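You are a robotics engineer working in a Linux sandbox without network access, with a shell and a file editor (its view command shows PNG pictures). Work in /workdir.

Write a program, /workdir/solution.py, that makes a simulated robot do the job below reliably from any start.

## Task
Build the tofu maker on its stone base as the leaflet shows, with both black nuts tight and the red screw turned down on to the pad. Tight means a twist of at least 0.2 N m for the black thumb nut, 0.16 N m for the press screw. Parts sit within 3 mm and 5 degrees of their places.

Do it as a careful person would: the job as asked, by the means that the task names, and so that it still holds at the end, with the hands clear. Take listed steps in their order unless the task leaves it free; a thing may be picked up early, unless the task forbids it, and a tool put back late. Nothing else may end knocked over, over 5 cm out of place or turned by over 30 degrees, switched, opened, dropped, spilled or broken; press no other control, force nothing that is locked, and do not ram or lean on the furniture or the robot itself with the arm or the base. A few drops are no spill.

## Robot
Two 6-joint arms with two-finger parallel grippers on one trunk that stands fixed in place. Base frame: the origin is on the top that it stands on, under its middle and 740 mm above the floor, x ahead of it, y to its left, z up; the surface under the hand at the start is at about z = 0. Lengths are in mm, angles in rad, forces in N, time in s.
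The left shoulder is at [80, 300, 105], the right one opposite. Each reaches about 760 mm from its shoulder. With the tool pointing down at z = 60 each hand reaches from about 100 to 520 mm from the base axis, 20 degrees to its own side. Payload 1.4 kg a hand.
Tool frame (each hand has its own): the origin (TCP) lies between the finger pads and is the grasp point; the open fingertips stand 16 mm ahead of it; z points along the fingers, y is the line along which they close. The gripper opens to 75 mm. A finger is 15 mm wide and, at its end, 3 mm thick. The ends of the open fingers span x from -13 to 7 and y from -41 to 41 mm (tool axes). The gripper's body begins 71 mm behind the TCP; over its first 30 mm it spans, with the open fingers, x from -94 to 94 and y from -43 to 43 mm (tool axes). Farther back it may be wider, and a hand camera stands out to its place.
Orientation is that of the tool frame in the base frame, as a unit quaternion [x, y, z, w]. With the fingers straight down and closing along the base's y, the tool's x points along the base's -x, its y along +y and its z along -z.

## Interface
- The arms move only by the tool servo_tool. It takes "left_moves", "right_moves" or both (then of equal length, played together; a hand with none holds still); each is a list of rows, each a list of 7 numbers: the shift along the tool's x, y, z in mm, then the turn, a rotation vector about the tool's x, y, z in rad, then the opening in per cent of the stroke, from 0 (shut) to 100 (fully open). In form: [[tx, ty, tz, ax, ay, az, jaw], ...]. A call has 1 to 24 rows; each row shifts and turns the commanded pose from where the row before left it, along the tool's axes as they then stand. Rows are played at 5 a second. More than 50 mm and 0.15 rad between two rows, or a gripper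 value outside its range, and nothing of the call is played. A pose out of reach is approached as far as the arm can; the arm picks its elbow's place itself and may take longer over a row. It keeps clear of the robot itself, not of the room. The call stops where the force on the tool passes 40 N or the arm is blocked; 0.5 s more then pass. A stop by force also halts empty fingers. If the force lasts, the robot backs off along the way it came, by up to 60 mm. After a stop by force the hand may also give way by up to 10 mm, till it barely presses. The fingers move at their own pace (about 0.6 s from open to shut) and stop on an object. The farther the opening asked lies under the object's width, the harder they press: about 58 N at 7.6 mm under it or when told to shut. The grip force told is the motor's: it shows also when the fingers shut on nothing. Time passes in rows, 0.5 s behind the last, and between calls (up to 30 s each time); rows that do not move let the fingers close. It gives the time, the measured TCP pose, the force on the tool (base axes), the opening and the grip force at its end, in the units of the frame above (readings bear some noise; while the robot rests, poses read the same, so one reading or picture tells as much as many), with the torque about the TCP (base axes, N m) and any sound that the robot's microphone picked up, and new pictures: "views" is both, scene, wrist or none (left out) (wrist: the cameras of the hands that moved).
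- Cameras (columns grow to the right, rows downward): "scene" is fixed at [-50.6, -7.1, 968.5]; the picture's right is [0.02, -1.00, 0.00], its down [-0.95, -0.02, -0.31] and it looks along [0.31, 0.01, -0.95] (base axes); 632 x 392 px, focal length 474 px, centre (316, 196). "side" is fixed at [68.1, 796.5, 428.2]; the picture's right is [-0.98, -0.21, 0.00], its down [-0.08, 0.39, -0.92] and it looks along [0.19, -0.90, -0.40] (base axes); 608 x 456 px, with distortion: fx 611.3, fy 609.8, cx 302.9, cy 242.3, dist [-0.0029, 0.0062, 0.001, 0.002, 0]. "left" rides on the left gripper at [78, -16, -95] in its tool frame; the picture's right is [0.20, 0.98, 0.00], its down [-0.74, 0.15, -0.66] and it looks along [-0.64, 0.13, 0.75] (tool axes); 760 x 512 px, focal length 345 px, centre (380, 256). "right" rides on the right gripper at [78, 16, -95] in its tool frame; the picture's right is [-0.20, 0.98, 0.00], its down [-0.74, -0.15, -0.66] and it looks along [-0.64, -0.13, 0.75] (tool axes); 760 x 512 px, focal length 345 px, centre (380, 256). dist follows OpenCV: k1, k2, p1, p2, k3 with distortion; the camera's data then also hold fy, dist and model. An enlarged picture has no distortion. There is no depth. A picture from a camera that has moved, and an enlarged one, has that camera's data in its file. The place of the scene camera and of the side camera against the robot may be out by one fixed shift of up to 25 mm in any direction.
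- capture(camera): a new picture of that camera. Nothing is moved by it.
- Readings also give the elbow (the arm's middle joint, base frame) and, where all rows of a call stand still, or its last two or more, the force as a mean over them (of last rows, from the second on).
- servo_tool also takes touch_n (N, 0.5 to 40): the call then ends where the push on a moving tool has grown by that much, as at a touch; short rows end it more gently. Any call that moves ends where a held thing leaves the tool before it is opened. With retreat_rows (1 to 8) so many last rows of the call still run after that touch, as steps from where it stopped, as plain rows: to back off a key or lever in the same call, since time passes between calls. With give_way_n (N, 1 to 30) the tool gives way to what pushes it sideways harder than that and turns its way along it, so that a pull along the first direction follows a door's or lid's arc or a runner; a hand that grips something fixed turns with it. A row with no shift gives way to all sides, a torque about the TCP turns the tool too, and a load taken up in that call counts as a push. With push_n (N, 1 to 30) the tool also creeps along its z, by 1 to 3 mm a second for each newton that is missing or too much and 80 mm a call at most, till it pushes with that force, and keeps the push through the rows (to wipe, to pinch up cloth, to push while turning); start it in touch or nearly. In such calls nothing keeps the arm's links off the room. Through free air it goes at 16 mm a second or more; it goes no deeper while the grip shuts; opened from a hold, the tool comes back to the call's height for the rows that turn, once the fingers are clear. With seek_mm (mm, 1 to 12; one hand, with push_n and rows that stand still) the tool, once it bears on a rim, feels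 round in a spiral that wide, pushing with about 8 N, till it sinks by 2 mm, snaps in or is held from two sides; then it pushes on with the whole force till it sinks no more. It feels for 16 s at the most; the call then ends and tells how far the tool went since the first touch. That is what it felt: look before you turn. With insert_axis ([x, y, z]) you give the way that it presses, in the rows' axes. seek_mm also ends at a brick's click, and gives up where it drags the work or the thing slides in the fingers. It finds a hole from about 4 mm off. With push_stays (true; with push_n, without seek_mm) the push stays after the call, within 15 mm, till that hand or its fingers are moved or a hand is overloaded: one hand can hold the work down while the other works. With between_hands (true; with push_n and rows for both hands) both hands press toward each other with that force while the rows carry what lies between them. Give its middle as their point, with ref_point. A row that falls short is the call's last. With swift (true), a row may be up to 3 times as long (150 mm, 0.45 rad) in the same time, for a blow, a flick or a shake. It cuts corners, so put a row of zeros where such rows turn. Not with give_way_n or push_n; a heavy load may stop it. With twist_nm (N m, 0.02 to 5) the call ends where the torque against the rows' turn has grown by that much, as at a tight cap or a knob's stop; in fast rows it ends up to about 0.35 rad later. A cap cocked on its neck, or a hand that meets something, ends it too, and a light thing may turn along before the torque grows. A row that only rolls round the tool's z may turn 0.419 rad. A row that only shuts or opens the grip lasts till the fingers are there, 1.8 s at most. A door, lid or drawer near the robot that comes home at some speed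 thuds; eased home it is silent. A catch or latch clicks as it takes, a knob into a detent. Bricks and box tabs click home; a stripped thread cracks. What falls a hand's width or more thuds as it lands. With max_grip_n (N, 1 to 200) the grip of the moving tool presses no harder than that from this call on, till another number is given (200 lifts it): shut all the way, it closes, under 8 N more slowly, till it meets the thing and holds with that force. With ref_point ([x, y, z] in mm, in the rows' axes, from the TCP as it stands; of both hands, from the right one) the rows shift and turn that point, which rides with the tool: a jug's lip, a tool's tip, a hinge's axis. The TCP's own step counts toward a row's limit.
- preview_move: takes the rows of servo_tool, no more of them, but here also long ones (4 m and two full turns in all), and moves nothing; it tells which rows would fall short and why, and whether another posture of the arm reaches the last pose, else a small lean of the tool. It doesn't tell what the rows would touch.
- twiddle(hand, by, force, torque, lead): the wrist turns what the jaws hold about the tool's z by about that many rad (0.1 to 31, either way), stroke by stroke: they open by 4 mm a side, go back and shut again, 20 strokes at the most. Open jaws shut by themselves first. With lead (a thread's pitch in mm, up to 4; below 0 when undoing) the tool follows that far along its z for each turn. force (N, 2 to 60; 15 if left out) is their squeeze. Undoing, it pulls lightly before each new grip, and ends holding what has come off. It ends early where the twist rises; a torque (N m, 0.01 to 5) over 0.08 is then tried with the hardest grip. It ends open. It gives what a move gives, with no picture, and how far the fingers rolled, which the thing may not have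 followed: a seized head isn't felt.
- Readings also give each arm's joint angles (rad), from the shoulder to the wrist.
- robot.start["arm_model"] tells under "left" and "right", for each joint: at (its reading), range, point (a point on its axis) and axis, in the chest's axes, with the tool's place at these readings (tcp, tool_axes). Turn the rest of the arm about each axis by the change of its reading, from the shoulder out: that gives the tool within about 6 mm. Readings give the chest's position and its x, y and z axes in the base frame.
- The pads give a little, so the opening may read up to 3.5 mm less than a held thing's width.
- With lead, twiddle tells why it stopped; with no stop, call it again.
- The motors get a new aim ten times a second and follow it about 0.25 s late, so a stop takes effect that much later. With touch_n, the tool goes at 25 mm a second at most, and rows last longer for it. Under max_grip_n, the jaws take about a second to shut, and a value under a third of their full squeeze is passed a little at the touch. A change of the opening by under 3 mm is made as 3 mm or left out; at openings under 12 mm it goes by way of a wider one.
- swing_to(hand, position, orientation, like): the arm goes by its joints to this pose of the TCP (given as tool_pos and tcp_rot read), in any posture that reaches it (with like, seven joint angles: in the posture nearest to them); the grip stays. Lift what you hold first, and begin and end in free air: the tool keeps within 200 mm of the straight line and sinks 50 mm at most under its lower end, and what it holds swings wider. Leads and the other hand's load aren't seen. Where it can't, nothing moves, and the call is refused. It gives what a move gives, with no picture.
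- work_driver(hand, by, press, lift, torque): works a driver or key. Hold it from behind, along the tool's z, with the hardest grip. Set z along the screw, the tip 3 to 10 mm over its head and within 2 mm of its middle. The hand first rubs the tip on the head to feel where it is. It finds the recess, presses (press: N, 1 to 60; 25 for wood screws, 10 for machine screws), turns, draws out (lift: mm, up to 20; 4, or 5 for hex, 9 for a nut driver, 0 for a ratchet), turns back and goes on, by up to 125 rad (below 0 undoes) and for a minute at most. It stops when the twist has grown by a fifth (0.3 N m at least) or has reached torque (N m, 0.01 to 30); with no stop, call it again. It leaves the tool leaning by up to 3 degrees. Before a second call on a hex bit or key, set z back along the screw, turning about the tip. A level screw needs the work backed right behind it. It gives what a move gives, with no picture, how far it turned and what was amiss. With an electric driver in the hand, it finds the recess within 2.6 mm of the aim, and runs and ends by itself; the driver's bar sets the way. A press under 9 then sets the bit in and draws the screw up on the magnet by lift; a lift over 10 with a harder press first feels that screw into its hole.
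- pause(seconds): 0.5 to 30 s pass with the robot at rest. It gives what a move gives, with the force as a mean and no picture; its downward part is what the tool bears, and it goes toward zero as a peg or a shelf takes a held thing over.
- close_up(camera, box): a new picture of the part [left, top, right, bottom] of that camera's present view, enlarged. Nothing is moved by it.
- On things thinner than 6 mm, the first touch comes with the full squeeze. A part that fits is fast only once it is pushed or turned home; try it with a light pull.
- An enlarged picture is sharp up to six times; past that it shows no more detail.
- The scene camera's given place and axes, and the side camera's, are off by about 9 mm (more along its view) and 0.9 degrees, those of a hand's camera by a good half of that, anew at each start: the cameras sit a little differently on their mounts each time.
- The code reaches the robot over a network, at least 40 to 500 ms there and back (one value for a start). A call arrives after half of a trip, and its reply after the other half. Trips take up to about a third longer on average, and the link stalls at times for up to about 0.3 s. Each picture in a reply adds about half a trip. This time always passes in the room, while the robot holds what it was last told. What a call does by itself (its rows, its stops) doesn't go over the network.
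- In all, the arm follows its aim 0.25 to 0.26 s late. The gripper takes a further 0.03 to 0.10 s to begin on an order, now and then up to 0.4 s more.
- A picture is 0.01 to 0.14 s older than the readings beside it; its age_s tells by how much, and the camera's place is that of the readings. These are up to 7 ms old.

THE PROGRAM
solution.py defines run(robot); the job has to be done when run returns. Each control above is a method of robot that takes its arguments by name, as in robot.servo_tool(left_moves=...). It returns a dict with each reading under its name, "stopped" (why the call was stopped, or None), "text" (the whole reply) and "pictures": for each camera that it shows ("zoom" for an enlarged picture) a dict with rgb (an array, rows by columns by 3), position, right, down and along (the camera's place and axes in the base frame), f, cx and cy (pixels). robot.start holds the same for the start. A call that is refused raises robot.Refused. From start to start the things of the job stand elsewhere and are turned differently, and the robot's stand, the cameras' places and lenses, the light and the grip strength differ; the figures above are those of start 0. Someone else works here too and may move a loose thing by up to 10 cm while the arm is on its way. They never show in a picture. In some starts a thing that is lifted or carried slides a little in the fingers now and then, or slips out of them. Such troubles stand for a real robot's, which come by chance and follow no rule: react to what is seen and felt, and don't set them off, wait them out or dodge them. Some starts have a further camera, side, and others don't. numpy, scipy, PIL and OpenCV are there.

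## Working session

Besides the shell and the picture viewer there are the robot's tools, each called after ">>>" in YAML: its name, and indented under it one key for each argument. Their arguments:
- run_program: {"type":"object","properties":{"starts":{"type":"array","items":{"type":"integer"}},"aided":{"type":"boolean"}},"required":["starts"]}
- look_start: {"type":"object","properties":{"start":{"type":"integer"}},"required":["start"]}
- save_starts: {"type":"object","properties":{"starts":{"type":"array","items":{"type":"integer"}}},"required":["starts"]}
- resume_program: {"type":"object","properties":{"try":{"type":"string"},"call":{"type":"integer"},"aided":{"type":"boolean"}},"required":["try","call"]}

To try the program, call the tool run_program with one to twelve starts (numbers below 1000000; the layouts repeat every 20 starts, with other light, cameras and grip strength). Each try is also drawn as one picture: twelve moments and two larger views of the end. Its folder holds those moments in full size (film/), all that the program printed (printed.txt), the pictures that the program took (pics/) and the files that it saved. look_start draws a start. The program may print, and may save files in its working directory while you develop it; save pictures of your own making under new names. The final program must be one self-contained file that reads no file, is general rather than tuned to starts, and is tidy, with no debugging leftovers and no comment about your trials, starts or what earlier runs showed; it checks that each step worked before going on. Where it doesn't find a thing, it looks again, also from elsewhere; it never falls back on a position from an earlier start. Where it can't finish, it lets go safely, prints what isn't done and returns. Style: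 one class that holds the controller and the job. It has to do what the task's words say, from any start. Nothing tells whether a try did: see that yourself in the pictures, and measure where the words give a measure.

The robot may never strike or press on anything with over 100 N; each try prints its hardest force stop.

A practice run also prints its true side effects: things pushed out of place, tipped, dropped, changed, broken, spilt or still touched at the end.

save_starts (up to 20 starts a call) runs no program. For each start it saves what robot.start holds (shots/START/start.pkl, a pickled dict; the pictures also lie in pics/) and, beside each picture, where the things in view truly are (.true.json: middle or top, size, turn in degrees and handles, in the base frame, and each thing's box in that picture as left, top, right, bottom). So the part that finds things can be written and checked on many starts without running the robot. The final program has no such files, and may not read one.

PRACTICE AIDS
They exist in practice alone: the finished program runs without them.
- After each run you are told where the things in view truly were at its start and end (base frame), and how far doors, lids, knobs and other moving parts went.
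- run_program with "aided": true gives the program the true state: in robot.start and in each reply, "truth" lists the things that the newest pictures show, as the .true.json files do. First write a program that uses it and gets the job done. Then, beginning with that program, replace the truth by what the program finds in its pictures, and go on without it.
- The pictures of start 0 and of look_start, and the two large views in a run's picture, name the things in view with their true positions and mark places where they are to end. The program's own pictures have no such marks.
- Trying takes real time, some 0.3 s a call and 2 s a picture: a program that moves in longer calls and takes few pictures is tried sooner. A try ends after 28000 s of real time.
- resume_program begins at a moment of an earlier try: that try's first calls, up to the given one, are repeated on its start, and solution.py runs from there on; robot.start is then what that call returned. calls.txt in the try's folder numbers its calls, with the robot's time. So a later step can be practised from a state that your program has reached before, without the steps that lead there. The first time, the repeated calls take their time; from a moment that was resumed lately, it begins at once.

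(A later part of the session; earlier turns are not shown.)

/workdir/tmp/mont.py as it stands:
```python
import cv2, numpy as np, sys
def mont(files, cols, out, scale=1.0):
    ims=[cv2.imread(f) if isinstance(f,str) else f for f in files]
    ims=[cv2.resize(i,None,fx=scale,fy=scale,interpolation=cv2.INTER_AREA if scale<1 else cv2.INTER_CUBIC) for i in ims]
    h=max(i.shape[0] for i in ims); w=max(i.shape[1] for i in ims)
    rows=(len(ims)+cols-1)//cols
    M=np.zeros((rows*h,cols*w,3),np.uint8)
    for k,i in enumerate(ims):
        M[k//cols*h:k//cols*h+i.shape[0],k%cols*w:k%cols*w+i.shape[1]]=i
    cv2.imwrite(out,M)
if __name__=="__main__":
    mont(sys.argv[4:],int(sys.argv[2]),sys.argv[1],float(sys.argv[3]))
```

View /workdir/runs/002_start19/pics/000_scene.png

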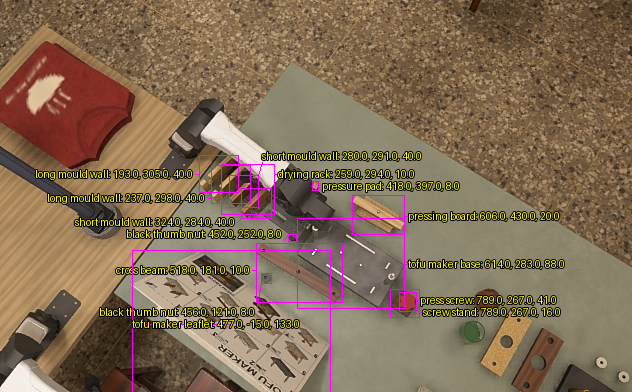

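View /workdir/runs/002_start19/pics/000_side.png

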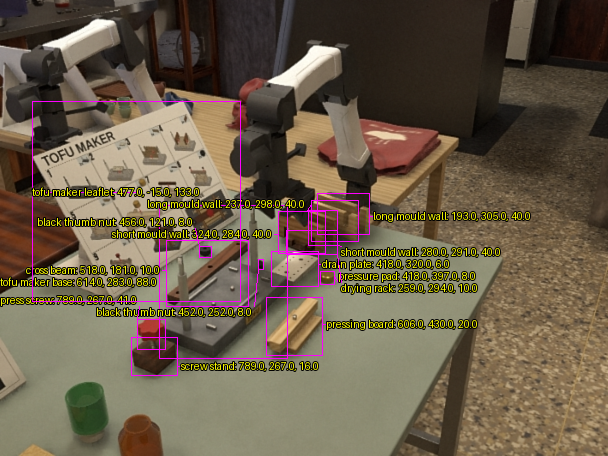

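>>> save_starts:
  starts: [20,21,22,24,25,32,39,59,79,99,119,1019,100,101,102,103,104,105,106,107]

```text
shots/20: start.pkl, pics/000_scene.true.json, pics/000_right.true.json, pics/000_left.true.json, pics/000_side.true.json
shots/21: start.pkl, pics/000_scene.true.json, pics/000_right.true.json, pics/000_left.true.json, pics/000_side.true.json
shots/22: start.pkl, pics/000_scene.true.json, pics/000_right.true.json, pics/000_left.true.json, pics/000_side.true.json
shots/24: start.pkl, pics/000_scene.true.json, pics/000_right.true.json, pics/000_left.true.json, pics/000_side.true.json
shots/25: start.pkl, pics/000_scene.true.json, pics/000_right.true.json, pics/000_left.true.json, pics/000_side.true.json
shots/32: start.pkl, pics/000_scene.true.json, pics/000_right.true.json, pics/000_left.true.json, pics/000_side.true.json
shots/39: start.pkl, pics/000_scene.true.json, pics/000_right.true.json, pics/000_left.true.json, pics/000_side.true.json
shots/59: start.pkl, pics/000_scene.true.json, pics/000_right.true.json, pics/000_left.true.json, pics/000_side.true.json
shots/79: start.pkl, pics/000_scene.true.json, pics/000_right.true.json, pics/000_left.true.json, pics/000_side.true.json
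shots/99: start.pkl, pics/000_scene.true.json, pics/000_right.true.json, pics/000_left.true.json, pics/000_side.true.json
shots/119: start.pkl, pics/000_scene.true.json, pics/000_right.true.json, pics/000_left.true.json, pics/000_side.true.json
shots/1019: start.pkl, pics/000_scene.true.json, pics/000_right.true.json, pics/000_left.true.json, pics/000_side.true.json
shots/100: start.pkl, pics/000_scene.true.json, pics/000_right.true.json, pics/000_left.true.json, pics/000_side.true.json
shots/101: start.pkl, pics/000_scene.true.json, pics/000_right.true.json, pics/000_left.true.json, pics/000_side.true.json
shots/102: start.pkl, pics/000_scene.true.json, pics/000_right.true.json, pics/000_left.true.json, pics/000_side.true.json
shots/103: start.pkl, pics/000_scene.true.json, pics/000_right.true.json, pics/000_left.true.json, pics/000_side.true.json
shots/104: start.pkl, pics/000_scene.true.json, pics/000_right.true.json, pics/000_left.true.json, pics/000_side.true.json
shots/105: start.pkl, pics/000_scene.true.json, pics/000_right.true.json, pics/000_left.true.json, pics/000_side.true.json
shots/106: start.pkl, pics/000_scene.true.json, pics/000_right.true.json, pics/000_left.true.json, pics/000_side.true.json
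shots/107: start.pkl, pics/000_scene.true.json, pics/000_right.true.json, pics/000_left.true.json, pics/000_side.true.json
```

```bash
cd /workdir; cat > tmp/lst.py <<'E'
import pickle,json,glob,sys
short={'tofu maker base':'base','drain plate':'drain','long mould wall':'long','short mould wall':'short','pressing board':'board','pressure pad':'pad','cross beam':'beam','black thumb nut':'nut','press screw':'screw','drying rack':'rack','tofu maker leaflet':'leaf'}
for i in sys.argv[1:]:
    s=pickle.load(open(f'shots/{i}/start.pkl','rb'))
    th={}
    for f in glob.glob(f'shots/{i}/pics/*.true.json'):
        for t in json.load(open(f))['things']:
            th[(t['name'],tuple(t['centre']))]=t
    print(i, len(s['pictures']), s['pictures']['scene']['position'], s['pictures']['scene']['f'],' '.join(f"{short.get(t['name'],t['name'][:9])}({t['centre'][0]:.0f},{t['centre'][1]:.0f};{t['yaw']:.0f})" for t in sorted(th.values(),key=lambda t:t['name']) if t['name'] in ('tofu maker base','press screw','drain plate','pressure pad','drying rack','tofu maker leaflet')))
E
python3 tmp/lst.py 20 21 22 24 25 32 39 59 79 99 119 1019 100 101 102 103 104 105 106 107
python3 tmp/mont.py tmp/a.png 3 0.8 shots/{20,21,22,24,25,32,39,59,79,99,119,1019}/pics/000_scene.png
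```

```text
20 4 [ 106.5  -11.7 1006.8] 433.4 drain(265,-114;-78) rack(400,-241;-8) screw(293,334;-129) pad(187,-120;-113) base(345,143;-88)
21 4 [-100.    -6.9  932. ] 483.1 drain(260,-80;-102) rack(325,-255;-2) screw(365,339;-98) pad(181,-17;-82) base(331,126;-90)
22 4 [-34.1  -9.1 968.1] 456.4 drain(248,-87;-92) rack(240,-246;-7) screw(354,335;-100) pad(147,-17;-107) base(334,134;-97)
24 4 [-110.6   64.3  931.8] 444.5 drain(271,-80;-90) rack(234,-236;0) screw(176,264;-110) pad(180,-81;-117) base(341,132;-89)
25 4 [ -21.3   -8.  1014.7] 471.6 drain(216,-99;-104) rack(394,-249;4) screw(223,342;-123) pad(133,-47;-73) base(329,131;-95)
32 4 [ 86.4  59.7 984.1] 406.3 drain(280,-64;-93) rack(274,-240;4) screw(164,298;-93) pad(202,-107;-92) base(336,150;-93)
39 4 [ 566.9  650.7 1368.3] 538.5 drain(418,320;-180) rack(259,294;-99) screw(789,267;180) pad(418,397;163) base(614,283;-179) leaf(477,-15;178)
59 4 [ 578.7  509.8 1045.8] 417.7 drain(418,320;-180) rack(259,294;-99) screw(789,267;180) pad(418,397;163) base(614,283;-179) leaf(477,-15;178)
79 4 [ 781.7  125.  1057. ] 513.9 drain(418,320;-180) rack(259,294;-99) screw(789,267;180) pad(418,397;163) base(614,283;-179) leaf(477,-15;178)
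99 4 [ 729.    98.1 1430.2] 538.5 drain(418,320;-180) rack(259,294;-99) screw(789,267;180) pad(418,397;163) base(614,283;-179) leaf(477,-15;178)
119 4 [ 674.8  118.2 1084.9] 535.0 drain(418,320;-180) rack(259,294;-99) screw(789,267;180) pad(418,397;163) base(614,283;-179) leaf(477,-15;178)
1019 4 [ 736.4  104.8 1068.9] 528.9 drain(418,320;-180) rack(259,294;-99) screw(789,267;180) pad(418,397;163) base(614,283;-179) leaf(477,-15;178)
100 4 [ 50.5 -80.1 991.3] 538.5 drain(265,-114;-78) rack(400,-241;-8) screw(293,334;-129) pad(187,-120;-113) base(345,143;-88)
101 4 [ 63.6 -30.3 982.4] 529.7 drain(260,-80;-102) rack(325,-255;-2) screw(365,339;-98) pad(181,-17;-82) base(331,126;-90)
102 4 [-30.4 -49.5 966.9] 470.3 drain(248,-87;-92) rack(240,-246;-7) screw(354,335;-100) pad(147,-17;-107) base(334,134;-97)
103 4 [ 77.4 -67.5 970.2] 452.3 drain(301,-75;-85) rack(259,-247;-15) screw(292,353;-67) pad(210,-69;-61) base(333,131;-97)
104 4 [-86.4 -70.3 944.5] 513.9 drain(271,-80;-90) rack(234,-236;0) screw(176,264;-110) pad(180,-81;-117) base(341,132;-89)
105 4 [ -57.8  406.4 1302.7] 538.5 drain(216,-99;-104) rack(394,-249;4) screw(223,342;-123) pad(133,-47;-73) base(329,131;-95)
106 4 [ 61.6 141.6 966.7] 423.6 drain(293,-84;-87) rack(248,-247;-13) screw(176,263;-60) pad(172,-58;-62) base(339,141;-94)
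107 4 [-107.8  -28.5  967.2] 503.0 drain(212,-36;-87) rack(328,-243;14) screw(362,341;-102) pad(118,33;-74) base(332,128;-93) leaf(595,-125;-89)
```

View /workdir/tmp/a.png

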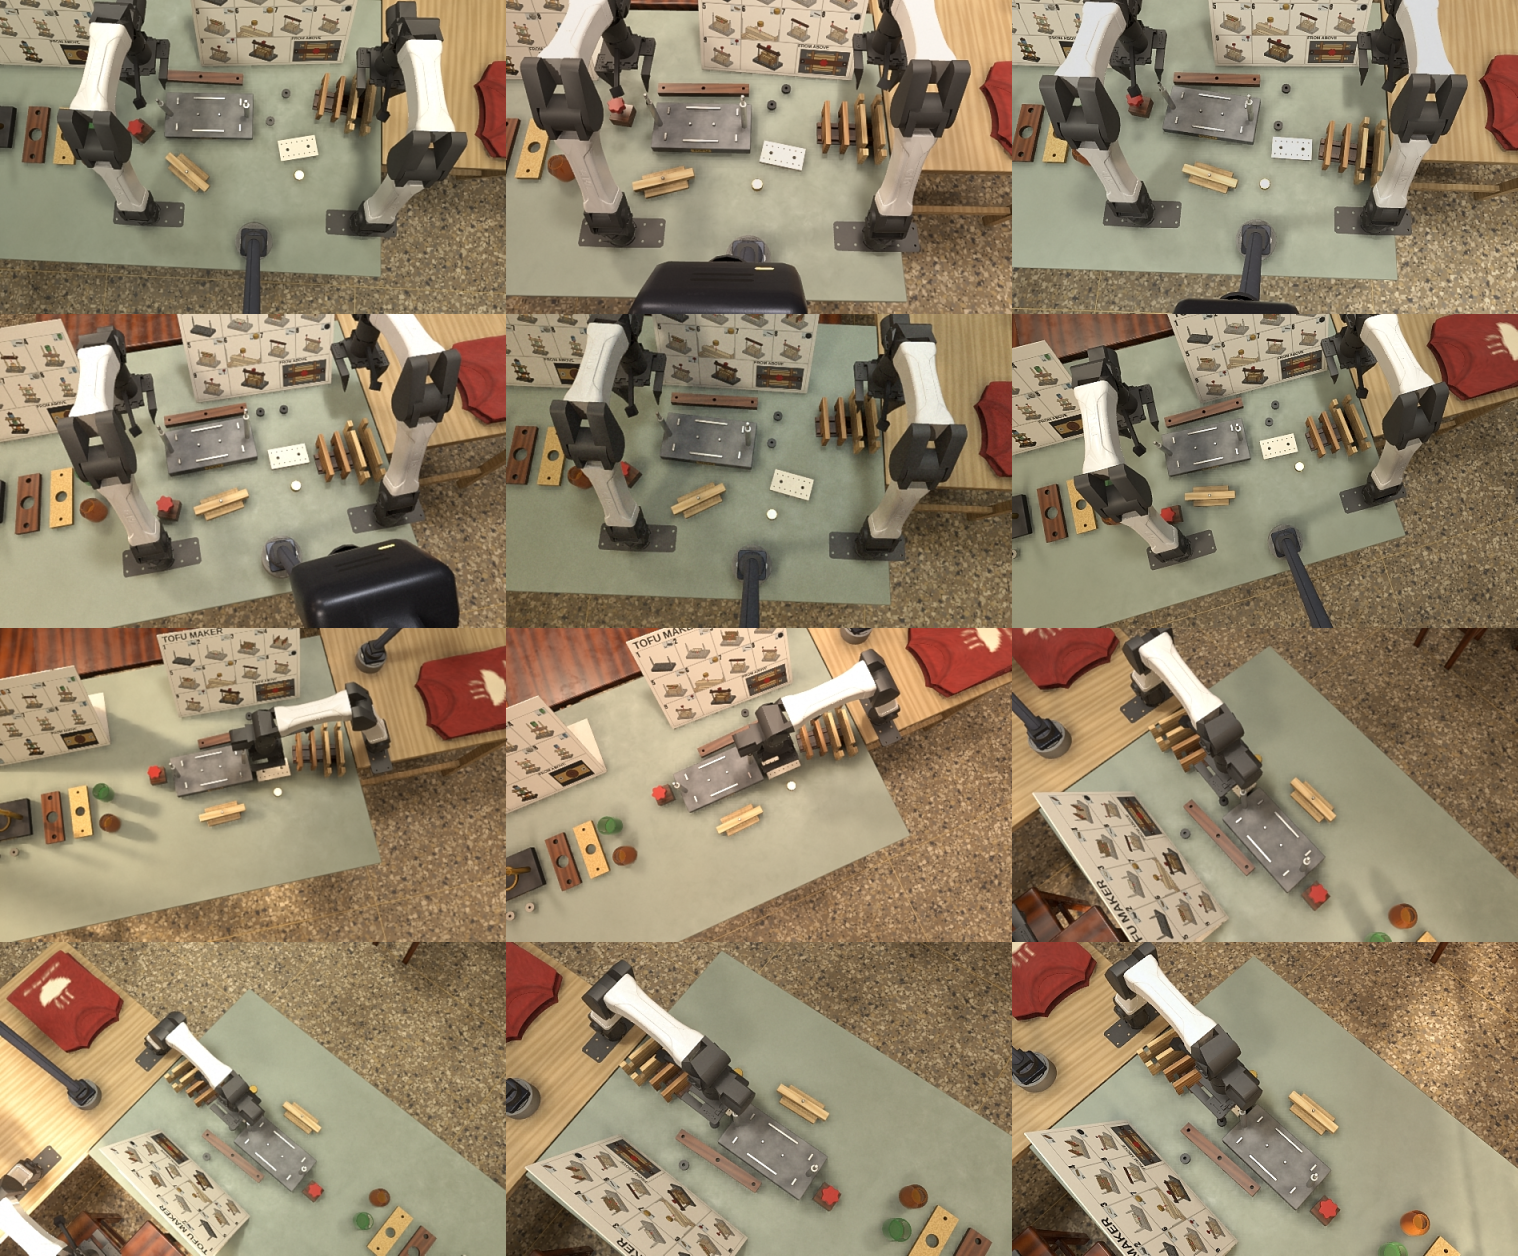

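```bash
cd /workdir; cat > solution.py <<'E'
import numpy as np
def run(robot):
    for box in ([100,50,230,150],[200,0,350,100],[140,80,290,180],[230,40,350,130]):
        pass
    # leaflet
    for x in (270,320,370):
        for y in (0,45,90):
            pass
    for box in ([85,55,195,135],[155,10,265,90],[120,110,230,190],[190,60,300,140]):
        r=robot.close_up(camera='scene',box=box)
        print(r['text']); print({k:(v if k!='rgb' else v.shape) for k,v in r['pictures']['zoom'].items()})
    for box in ([150,170,300,320],[220,240,310,320],[280,150,370,250],[335,100,460,200]):
        r=robot.close_up(camera='scene',box=box)
E
```

```text
(no output)
```

>>> run_program:
  starts: [6]
  aided: true

```text
start 6: the program ran to its end; ended at 2 s after 8 calls; force stops 0; side effects: none; picture: runs/004_start6/film.png
truly, at the start (base frame, mm): tofu maker base middle [339.0, 141.0, 88.0], turned -94.0 degrees; drain plate middle [293.0, -84.0, 6.0], turned -87.0 degrees; long mould wall middle [243.0, -269.0, 40.0], turned -13.0 degrees; short mould wall middle [262.0, -183.0, 40.0], turned -13.0 degrees; long mould wall middle [233.0, -312.0, 40.0], turned -13.0 degrees; short mould wall middle [253.0, -226.0, 40.0], turned -13.0 degrees; pressing board middle [191.0, 89.0, 20.0], turned -114.0 degrees; pressure pad middle [172.0, -58.0, 8.0], turned -62.0 degrees; cross beam middle [460.0, 119.0, 10.0], turned -88.0 degrees; black thumb nut middle [377.0, -52.0, 8.0], turned -106.0 degrees; black thumb nut middle [430.0, -124.0, 8.0], turned -107.0 degrees; press screw middle [176.0, 263.0, 41.0], turned -60.0 degrees; drying rack middle [248.0, -247.0, 10.0], turned -13.0 degrees; green leaf glass middle [305.0, 460.0, 38.0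], turned -90.0 degrees; screw stand middle [176.0, 263.0, 16.0], turned -60.0 degrees; amber tea flask middle [210.0, 460.0, 33.0], turned -90.0 degrees
truly, at the end (base frame, mm): tofu maker base middle [339.0, 141.0, 88.0], turned -94.0 degrees; drain plate middle [293.0, -84.0, 6.0], turned -87.0 degrees; long mould wall middle [243.0, -269.0, 40.0], turned -13.0 degrees; short mould wall middle [262.0, -183.0, 40.0], turned -13.0 degrees; long mould wall middle [233.0, -312.0, 40.0], turned -13.0 degrees; short mould wall middle [253.0, -226.0, 40.0], turned -13.0 degrees; pressing board middle [191.0, 89.0, 20.0], turned -114.0 degrees; pressure pad middle [172.0, -58.0, 8.0], turned -62.0 degrees; cross beam middle [460.0, 119.0, 10.0], turned -88.0 degrees; black thumb nut middle [377.0, -52.0, 8.0], turned -106.0 degrees; black thumb nut middle [430.0, -124.0, 8.0], turned -107.0 degrees; press screw middle [176.0, 263.0, 41.0], turned -60.0 degrees; drying rack middle [248.0, -247.0, 10.0], turned -13.0 degrees; green leaf glass middle [305.0, 460.0, 38.0], turned -90.0 degrees; screw stand middle [176.0, 263.0, 16.0], turned -60.0 degrees; amber tea flask middle [210.0, 460.0, 33.0], turned -90.0 degrees
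4.90 times; it has an f, cx and cy of its own
{'position': array([ 38.6, 186.4, 950.4]), 'right': array([-0.6946, -0.7194,  0.    ]), 'down': array([-0.6727,  0.6496, -0.3542]), 'along': array([ 0.2548, -0.2461, -0.9352]), 'f': 2177.5, 'cx': 1178.4, 'cy': 690.9, 'age_s': 0.08, 'rgb': (392, 632, 3)}
4.90 times; it has an f, cx and cy of its own
{'position': array([ 38.6, 186.4, 950.4]), 'right': array([-0.6946, -0.7194,  0.    ]), 'down': array([-0.6727,  0.6496, -0.3542]), 'along': array([ 0.2548, -0.2461, -0.9352]), 'f': 2177.5, 'cx': 835.4, 'cy': 911.4, 'age_s': 0.084, 'rgb': (392, 632, 3)}
4.90 times; it has an f, cx and cy of its own
{'position': array([ 38.6, 186.4, 950.4]), 'right': array([-0.6946, -0.7194,  0.    ]), 'down': array([-0.6727,  0.6496, -0.3542]), 'along': array([ 0.2548, -0.2461, -0.9352]), 'f': 2177.5, 'cx': 1006.9, 'cy': 421.4, 'age_s': 0.075, 'rgb': (392, 632, 3)}
4.90 times; it has an f, cx and cy of its own
{'position': array([ 38.6, 186.4, 950.4]), 'right': array([-0.6946, -0.7194,  0.    ]), 'down': array([-0.6727,  0.6496, -0.3542]), 'along': array([ 0.2548, -0.2461, -0.9352]), 'f': 2177.5, 'cx': 663.9, 'cy': 666.4, 'age_s': 0.089, 'rgb': (392, 632, 3)}
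```

```bash
cd /workdir; ls runs/004_start6 runs/004_start6/pics; python3 tmp/mont.py tmp/a.png 2 1.4 runs/004_start6/pics/00[1-4]*zoom.png;  python3 tmp/mont.py tmp/b.png 2 1.4 runs/004_start6/pics/00[5-8]*zoom.png
```

```text
runs/004_start6:
calls.txt
film
film.png
pics
printed.txt
solution.py

runs/004_start6/pics:
000_left.json
000_left.png
000_right.json
000_right.png
000_scene.json
000_scene.png
000_side.json
000_side.png
001_zoom.json
001_zoom.png
002_zoom.json
002_zoom.png
003_zoom.json
003_zoom.png
004_zoom.json
004_zoom.png
005_zoom.json
005_zoom.png
006_zoom.json
006_zoom.png
007_zoom.json
007_zoom.png
008_zoom.json
008_zoom.png
```

View /workdir/tmp/a.png

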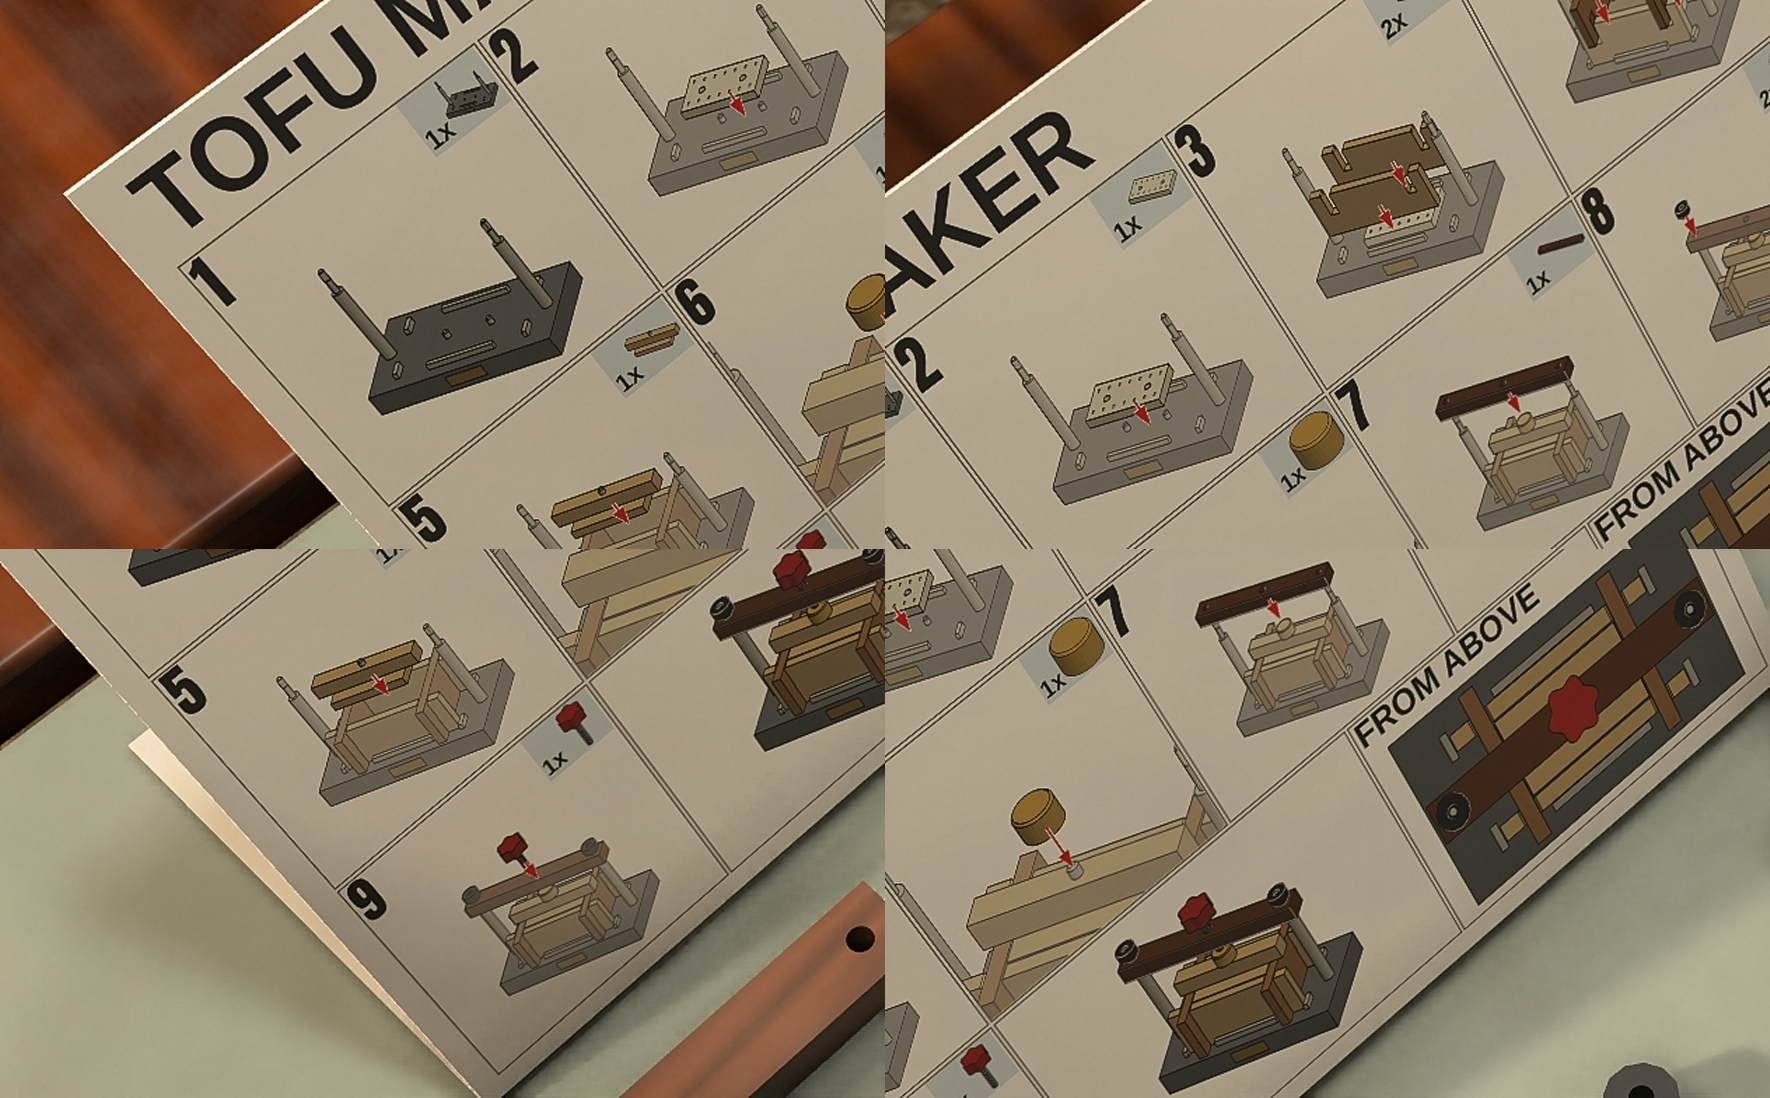

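View /workdir/tmp/b.png

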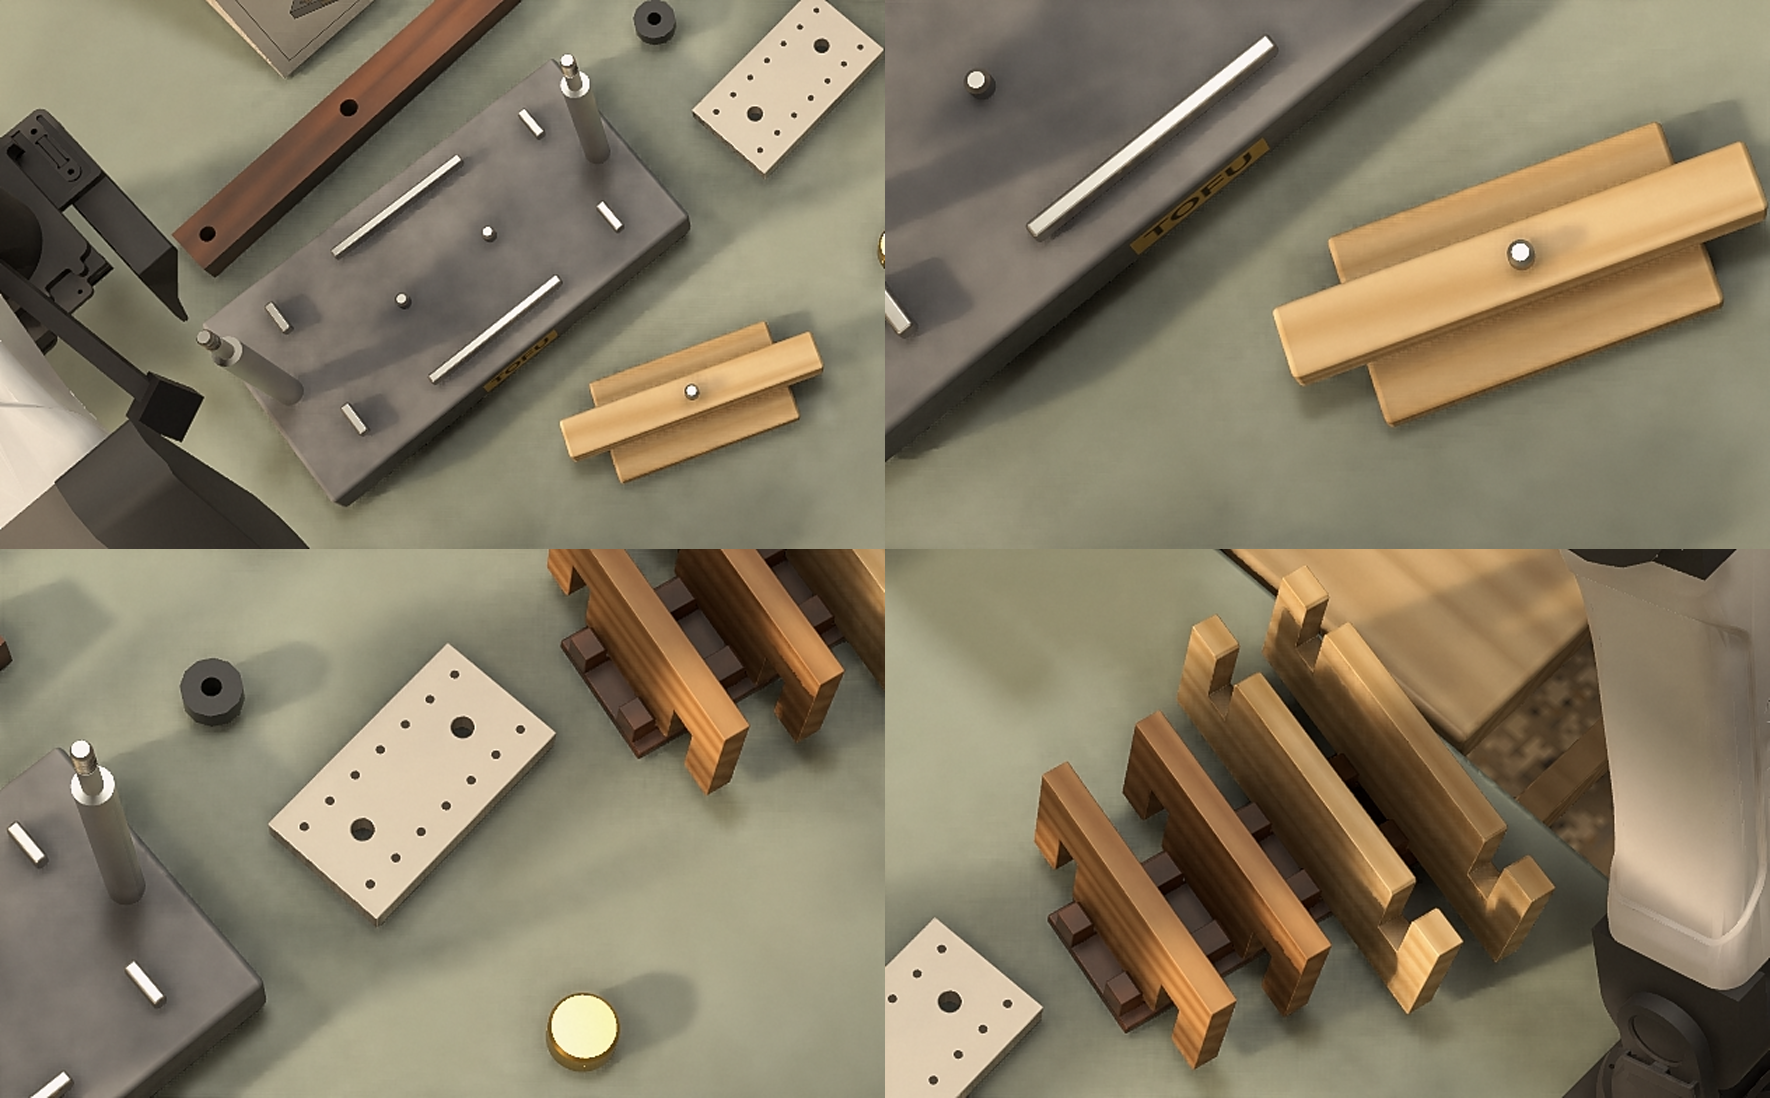

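```bash
cd /workdir; cat > tmp/kin.py <<'E'
import numpy as np, pickle
from scipy.spatial.transform import Rotation as Ro
def rot(v): return Ro.from_rotvec(v).as_matrix()
def pose(R=np.eye(3),p=(0,0,0)):
    T=np.eye(4);T[:3,:3]=R;T[:3,3]=p;return T
J=[0,1,3,4,5,6]
class Kin:
    def __init__(s,start,hand):
        m=start['arm_model'][hand]
        s.at=np.array(m['at'])[J]; s.rng=np.array(m['range'])[J]
        s.pt=np.array(m['point'])[J]+start['chest position']; s.ax=np.array(m['axis'])[J]
        s.ax/=np.linalg.norm(s.ax,axis=1)[:,None]
        s.T0=pose(Ro.from_matrix(np.array(m['tool_axes']).T).as_matrix(),np.array(m['tcp'])+start['chest position'])
    def fk(s,q,full=False):
        T=np.eye(4);P=[];A=[]
        for i in range(6):
            P.append(T[:3,:3]@s.pt[i]+T[:3,3]);A.append(T[:3,:3]@s.ax[i])
            R=rot(s.ax[i]*(q[i]-s.at[i]))
            T=T@pose(R,s.pt[i]-R@s.pt[i])
        T=T@s.T0
        return (T,np.array(P),np.array(A)) if full else T
    def ik(s,T,q0=None):
        q=(s.at if q0 is None else q0).copy()
        for it in range(60):
            F,P,A=s.fk(q,True)
            e=np.r_[T[:3,3]-F[:3,3],200*Ro.from_matrix(T[:3,:3]@F[:3,:3].T).as_rotvec()]
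            if np.abs(e).max()<0.02:break
            Jm=np.r_[np.cross(A,F[:3,3]-P).T,200*A.T]
            dq=np.linalg.solve(Jm.T@Jm+25*np.eye(6),Jm.T@e)
            dq*=min(1,0.4/np.abs(dq).max())
            q=np.clip(q+dq,s.rng[:,0],s.rng[:,1])
        return q,np.abs(e).max()
def down(p,yaw=0,pitch=0):
    # yaw: heading (deg) of the camera's look direction; pitch: lean forward
    R=rot([0,0,np.radians(yaw)])@rot([0,-np.radians(pitch),0])@np.diag([-1.,1,-1])
    return pose(R,p)
if __name__=='__main__':
    st=pickle.load(open('shots/0/start.pkl','rb'))
    K={h:Kin(st,h) for h in('left','right')}
    np.set_printoptions(precision=2,suppress=True,linewidth=150)
    def show(n,h,p,pitch=0):
        print(n,h,p,pitch,' '.join(f"{y}" for y in range(-180,180,15) if K[h].ik(down(p,y,pitch),np.r_[(1 if h=='right' else -1)*np.arctan2(p[1]-K[h].pt[0][1],p[0]-60),K[h].at[1:]])[1]<0.1))
    for z in (35,80,130,160,190,220,250):
        show('centre','left',(340,140,z))
    for z in (170,190,210):
        show('post1','left',(340,250,z));show('post2','left',(340,25,z));show('post2','right',(340,25,z))
    for p in ((265,-114,10),(187,-120,10),(430,-124,10),(405,-139,10),(451,-52,10),(340,-30,10),(300,-30,60),(260,-30,60),(90,27,10),(470,136,10),(176,263,66),(164,298,66),(402,341,66),(160,100,30)):
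        show('x','left',p);show('x','right',p)
    for pit in (0,10,20,30,40):
        show('c','right',(340,140,80),pit)
    for pit in (0,20,30,40):
        show('c','left',(243,-183,60),pit)
E
python3 tmp/kin.py
```

```text
centre left (340, 140, 35) 0 -150 -135 -120 -105 -90 -75 -60 -45 -30 -15 0 15 30 45 60 75 90
centre left (340, 140, 80) 0 -150 -135 -120 -105 -90 -75 -60 -45 -30 -15 0 15 30 45 60 75 90
centre left (340, 140, 130) 0 -150 -135 -120 -105 -90 -75 -60 -45 -30 -15 0 15 30 45 60 75 90
centre left (340, 140, 160) 0 -150 -135 -120 -105 -90 -75 -60 -45 -30 -15 0 15 30 45 60 75 90
centre left (340, 140, 190) 0 
centre left (340, 140, 220) 0 
centre left (340, 140, 250) 0 
post1 left (340, 250, 170) 0 -135 -120 -105 -90 -75 -60 -45 -30 -15 0 15 30 45 60 75 90 105
post2 left (340, 25, 170) 0 
post2 right (340, 25, 170) 0 
post1 left (340, 250, 190) 0 
post2 left (340, 25, 190) 0 
post2 right (340, 25, 190) 0 
post1 left (340, 250, 210) 0 
post2 left (340, 25, 210) 0 
post2 right (340, 25, 210) 0 
x left (265, -114, 10) 0 -180 -165 -150 -135 -120 -105 -90 -75 -60 -45 -30 -15 0 15 30 45
x right (265, -114, 10) 0 -75 -60 -45 -30 -15 0 15 30 45 60 75 90 105 120 135 150 165
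x left (187, -120, 10) 0 -180 -165 -150 -135 -120 -105 -90 -75 -60 -45 -30 -15 0 15 30 45 165
x right (187, -120, 10) 0 -180 -60 -45 -30 -15 0 15 30 45 60 75 90 105 120 135 150 165
x left (430, -124, 10) 0 
x right (430, -124, 10) 0 -90 -75 -60 -45 -30 -15 0 15 30 45 60 75 90 105 120 135
x left (405, -139, 10) 0 
x right (405, -139, 10) 0 -90 -75 -60 -45 -30 -15 0 15 30 45 60 75 90 105 120 135
x left (451, -52, 10) 0 75
x right (451, -52, 10) 0 -90 -75 -60 -45 -30 -15 0 15 30 45 60 75 90 105 120 135 150
x left (340, -30, 10) 0 -165 -150 -135 -120 -105 -90 -75 -60 -45 -30 -15 0 15 30 45 60
x right (340, -30, 10) 0 -75 -60 -45 -30 -15 0 15 30 45 60 75 90 105 120 135 150 165
x left (300, -30, 60) 0 -165 -150 -135 -120 -105 -90 -75 -60 -45 -30 -15 0 15 30 45 60
x right (300, -30, 60) 0 -75 -60 -45 -30 -15 0 15 30 45 60 75 90 105 120 135 150 165
x left (260, -30, 60) 0 -180 -165 -150 -135 -120 -105 -90 -75 -60 -45 -30 -15 0 15 30 45 60
x right (260, -30, 60) 0 -60 -45 -30 -15 0 15 30 45 60 75 90 105 120 135 150 165
x left (90, 27, 10) 0 -180 -165 -150 -135 -120 -105 -90 -75 -60 -45 -30 -15 0 15 30 165
x right (90, 27, 10) 0 -180 -165 -30 -15 0 15 30 45 60 75 90 105 120 135 150 165
x left (470, 136, 10) 0 -135 -120 -105 -90 -75 -60 -45 -30 -15 0 15 30 45 60 75 90
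x right (470, 136, 10) 0 
x left (176, 263, 66) 0 -150 -135 -120 -105 -90 -75 -60 -45 -30 -15 0 15 30 45 60 75 90 105
x right (176, 263, 66) 0 
x left (164, 298, 66) 0 -135 -120 -105 -90 -75 -60 -45 -30 -15 0 15 30 45 60 75 90 105 120 135
x right (164, 298, 66) 0 
x left (402, 341, 66) 0 -105 -90 -75 -60 -45 -30 -15 0 15 30 45 60 75 90 105 120
x right (402, 341, 66) 0 
x left (160, 100, 30) 0 -180 -165 -150 -135 -120 -105 -90 -75 -60 -45 -30 -15 0 15 30 45 60
x right (160, 100, 30) 0 -180 -165 -45 -30 -15 0 15 30 45 60 75 90 105 120 135 150 165
c right (340, 140, 80) 0 
c right (340, 140, 80) 10 
c right (340, 140, 80) 20 30 45 60 75 90
c right (340, 140, 80) 30 0 15 30 45 60 75 90 105 120
c right (340, 140, 80) 40 0 15 30 45 60 75 90 105 120
c left (243, -183, 60) 0 
c left (243, -183, 60) 20 -120 -105 -90 -75 -60 -45 -30 -15
c left (243, -183, 60) 30 -135 -120 -105 -90 -75 -60 -45 -30 -15 0
c left (243, -183, 60) 40 -135 -120 -105 -90 -75 -60 -45 -30 -15 0
```

```bash
cd /workdir; cat > tmp/r2.py <<'E'
import sys; sys.path.insert(0,'tmp')
from kin import *
st=pickle.load(open('shots/0/start.pkl','rb'))
K={h:Kin(st,h) for h in('left','right')}
k=K['left']
np.set_printoptions(precision=2,suppress=True,linewidth=150)
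print('min radial lean (deg) needed; rows z, cols r; roll 0 / 60 / 90')
rs=(100,150,200,250,290,320,350,390,420,450,480,520)
print('    ',rs)
for z in (10,60,100,140,160,180,200,220,250,280):
    row=[]
    for r in rs:
        o=[]
        for roll in (0,60,90):
            best='--'
            for pit in range(0,62,2):
                T=down((60+r,300,z),0,pit)@pose(rot([0,0,np.radians(roll)]))
                if k.ik(T)[1]<0.1: best=pit;break
            o.append(str(best))
        row.append('/'.join(o))
    print(z,' '.join(f'{x:9s}' for x in row))
E
time python3 tmp/r2.py
```

```text
min radial lean (deg) needed; rows z, cols r; roll 0 / 60 / 90
     (100, 150, 200, 250, 290, 320, 350, 390, 420, 450, 480, 520)
10 0/0/0     0/0/0     0/0/0     0/0/0     0/0/0     0/0/0     0/0/0     0/0/0     0/0/0     0/0/0     4/0/0     12/8/2   
60 0/0/0     0/0/0     0/0/0     0/0/0     0/0/0     0/0/0     0/0/0     0/0/0     0/0/0     2/0/0     8/4/0     16/12/6  
100 0/0/0     0/0/0     0/0/0     0/0/0     0/0/0     0/0/0     0/0/0     0/0/0     2/0/0     6/4/0     12/8/4    20/16/12 
140 0/0/8     0/0/0     0/0/0     0/0/0     0/0/0     0/0/0     0/0/0     4/2/0     8/6/2     12/8/6    18/14/10  26/20/16 
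160 6/12/--   0/0/2     0/0/0     0/0/0     0/0/0     0/0/0     4/2/0     8/6/2     12/8/6    16/12/8   20/16/12  28/24/18 
180 16/22/--  4/6/10    2/2/4     2/0/0     2/2/2     4/4/2     8/6/4     12/8/6    14/12/8   18/14/12  24/20/16  32/26/22 
200 22/--/--  12/14/16  8/8/8     6/6/6     8/6/6     8/8/6     12/10/8   14/12/10  18/14/12  22/18/14  26/22/18  34/30/24 
220 30/--/--  18/20/22  12/14/14  12/10/10  12/10/10  14/12/10  14/12/12  18/16/14  22/18/16  26/22/18  30/26/22  38/32/28 
250 38/--/--  26/28/32  20/20/22  18/18/18  18/18/16  20/18/16  20/18/16  24/20/18  26/24/20  30/26/22  36/30/26  42/38/32 
280 44/--/--  34/36/--  28/28/28  26/24/24  26/24/22  26/24/22  26/24/22  30/26/24  32/28/26  36/32/28  40/36/32  48/42/38 
real	0m19.368s
user	0m19.492s
sys	0m0.044s
```

```bash
cd /workdir; cat > tmp/base0.py <<'E'
import numpy as np, pickle, os, sys
from scipy.spatial.transform import Rotation as Ro
np.set_printoptions(precision=2,suppress=True,linewidth=170)
def rot(v): return Ro.from_rotvec(v).as_matrix()
def pose(R=np.eye(3),p=(0,0,0)):
    T=np.eye(4);T[:3,:3]=R;T[:3,3]=p;return T
def down(p,yaw=0,pitch=0):
    R=rot([0,0,np.radians(yaw)])@rot([0,-np.radians(pitch),0])@np.diag([-1.,1,-1])
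    return pose(R,p)
def rd(r,h): return pose(Ro.from_quat(r[h+'_tcp_rot']).as_matrix(),r[h+'_tool_pos'])
def diff(A,B): return np.r_[A[:3,3]-B[:3,3],np.degrees(Ro.from_matrix(A[:3,:3]@B[:3,:3].T).as_rotvec())]
class X:
    def __init__(s,robot):
        s.r=robot; s.last=robot.start; s.cmd={h:rd(robot.start,h) for h in('left','right')}; s.jaw={'left':100,'right':100}; s.log=[('start',robot.start)]
    def rows(s,h,T,step=30,ang=0.12):
        A=s.cmd[h]; w=Ro.from_matrix(A[:3,:3].T@T[:3,:3]).as_rotvec(); d=T[:3,3]-A[:3,3]
        n=int(max(1,np.ceil(np.linalg.norm(d)/step),np.ceil(np.linalg.norm(w)/ang)))
        out=[]
        for i in range(n):
            R=A[:3,:3]@rot(w*i/n)
            out.append([*map(float,R.T@d/n),*map(float,w/n),s.jaw[h]])
        return out
    def go(s,h,T,step=30,**k):
        rows=s.rows(h,T,step)
        for i in range(0,len(rows),24):
            s.last=s.r.servo_tool(**{h+'_moves':rows[i:i+24]},**k)
        s.cmd[h]=T.copy()
        print(f"{s.last['t']:.1f}",h,'cmd',T[:3,3],'err',diff(rd(s.last,h),T),'F',s.last[h+'_wrist_force'],s.last['stopped'])
        s.log.append(('go',s.last))
        return s.last
    def cap(s,c,box=None):
        r=s.r.capture(camera=c) if box is None else s.r.close_up(camera=c,box=[float(b) for b in box])
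        s.log.append((c,r,s.last)); return r
    def zoom_at(s,c,p,half):
        cam=s.r.start['pictures'][c]; d=np.array(p)-cam['position']; z=d@cam['along']
        u=cam['cx']+cam['f']*(d@cam['right'])/z; v=cam['cy']+cam['f']*(d@cam['down'])/z
        h,w=cam['rgb'].shape[:2]; a=half*cam['f']/z; b=a*h/w
        u=np.clip(u,a,w-a); v=np.clip(v,b,h-b)
        return s.cap(c,[u-a,v-b,u+a,v+b])
    def save(s): pickle.dump(s.log,open('log.pkl','wb'))
E
cat tmp/base0.py > solution.py; cat >> solution.py <<'E'
def run(robot):
    print(os.getcwd(), os.path.exists('/workdir/tmp/kin.py'))
    print(robot.start['truth'])
    x=X(robot)
    r=robot.preview_move(left_moves=[[0,0,0,0,0,0,100]]); print(r)
    r=robot.preview_move(left_moves=[[0,0,-200,0,0,0,100]]); print(r)
    for i in range(2): x.go('left',x.cmd['left'])
    print(x.last['text'])
    x.go('left',down((400,310,160),0,5))
    x.go('left',down((390,310,230),0,25))
    x.go('right',down((380,-300,200),0,20))
    x.go('left',down((300,380,230),-30,25))
    for p in ((339,141,30),(339,220,30),(339,60,30)): x.zoom_at('scene',p,110)
    for p in ((339,141,30),(339,250,150),(339,30,150),(176,263,50),(191,89,20),(460,119,10)): x.zoom_at('side',p,75)
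    x.go('left',down((330,200,240),-30,30))
    x.go('left',down((330,140,230),0,25)); x.cap('left')
    x.go('left',down((260,140,200),0,15)); x.cap('left')
    x.go('left',down((200,140,120),0,10)); x.cap('left')
    x.go('left',down((200,140,120),0,40)); x.cap('left')
    x.go('right',down((280,-100,150),60,20)); x.cap('right')
    x.go('right',down((280,-100,100),70,50)); x.cap('right')
    x.go('right',down((280,-100,130),0,5)); x.cap('right')
    x.go('right',down((250,-150,130),-70,20)); x.cap('right')
    x.go('left',down((220,120,120),0,0)); x.cap('left')
    T=x.cmd['left'].copy()
    for ax in (0,1,2):
        for sg in (1,-1):
            for i in range(8):
                T=T.copy(); T[ax,3]+=sg*1.0; x.go('left',T)
    x.save()
E
```

```text
(no output)
```

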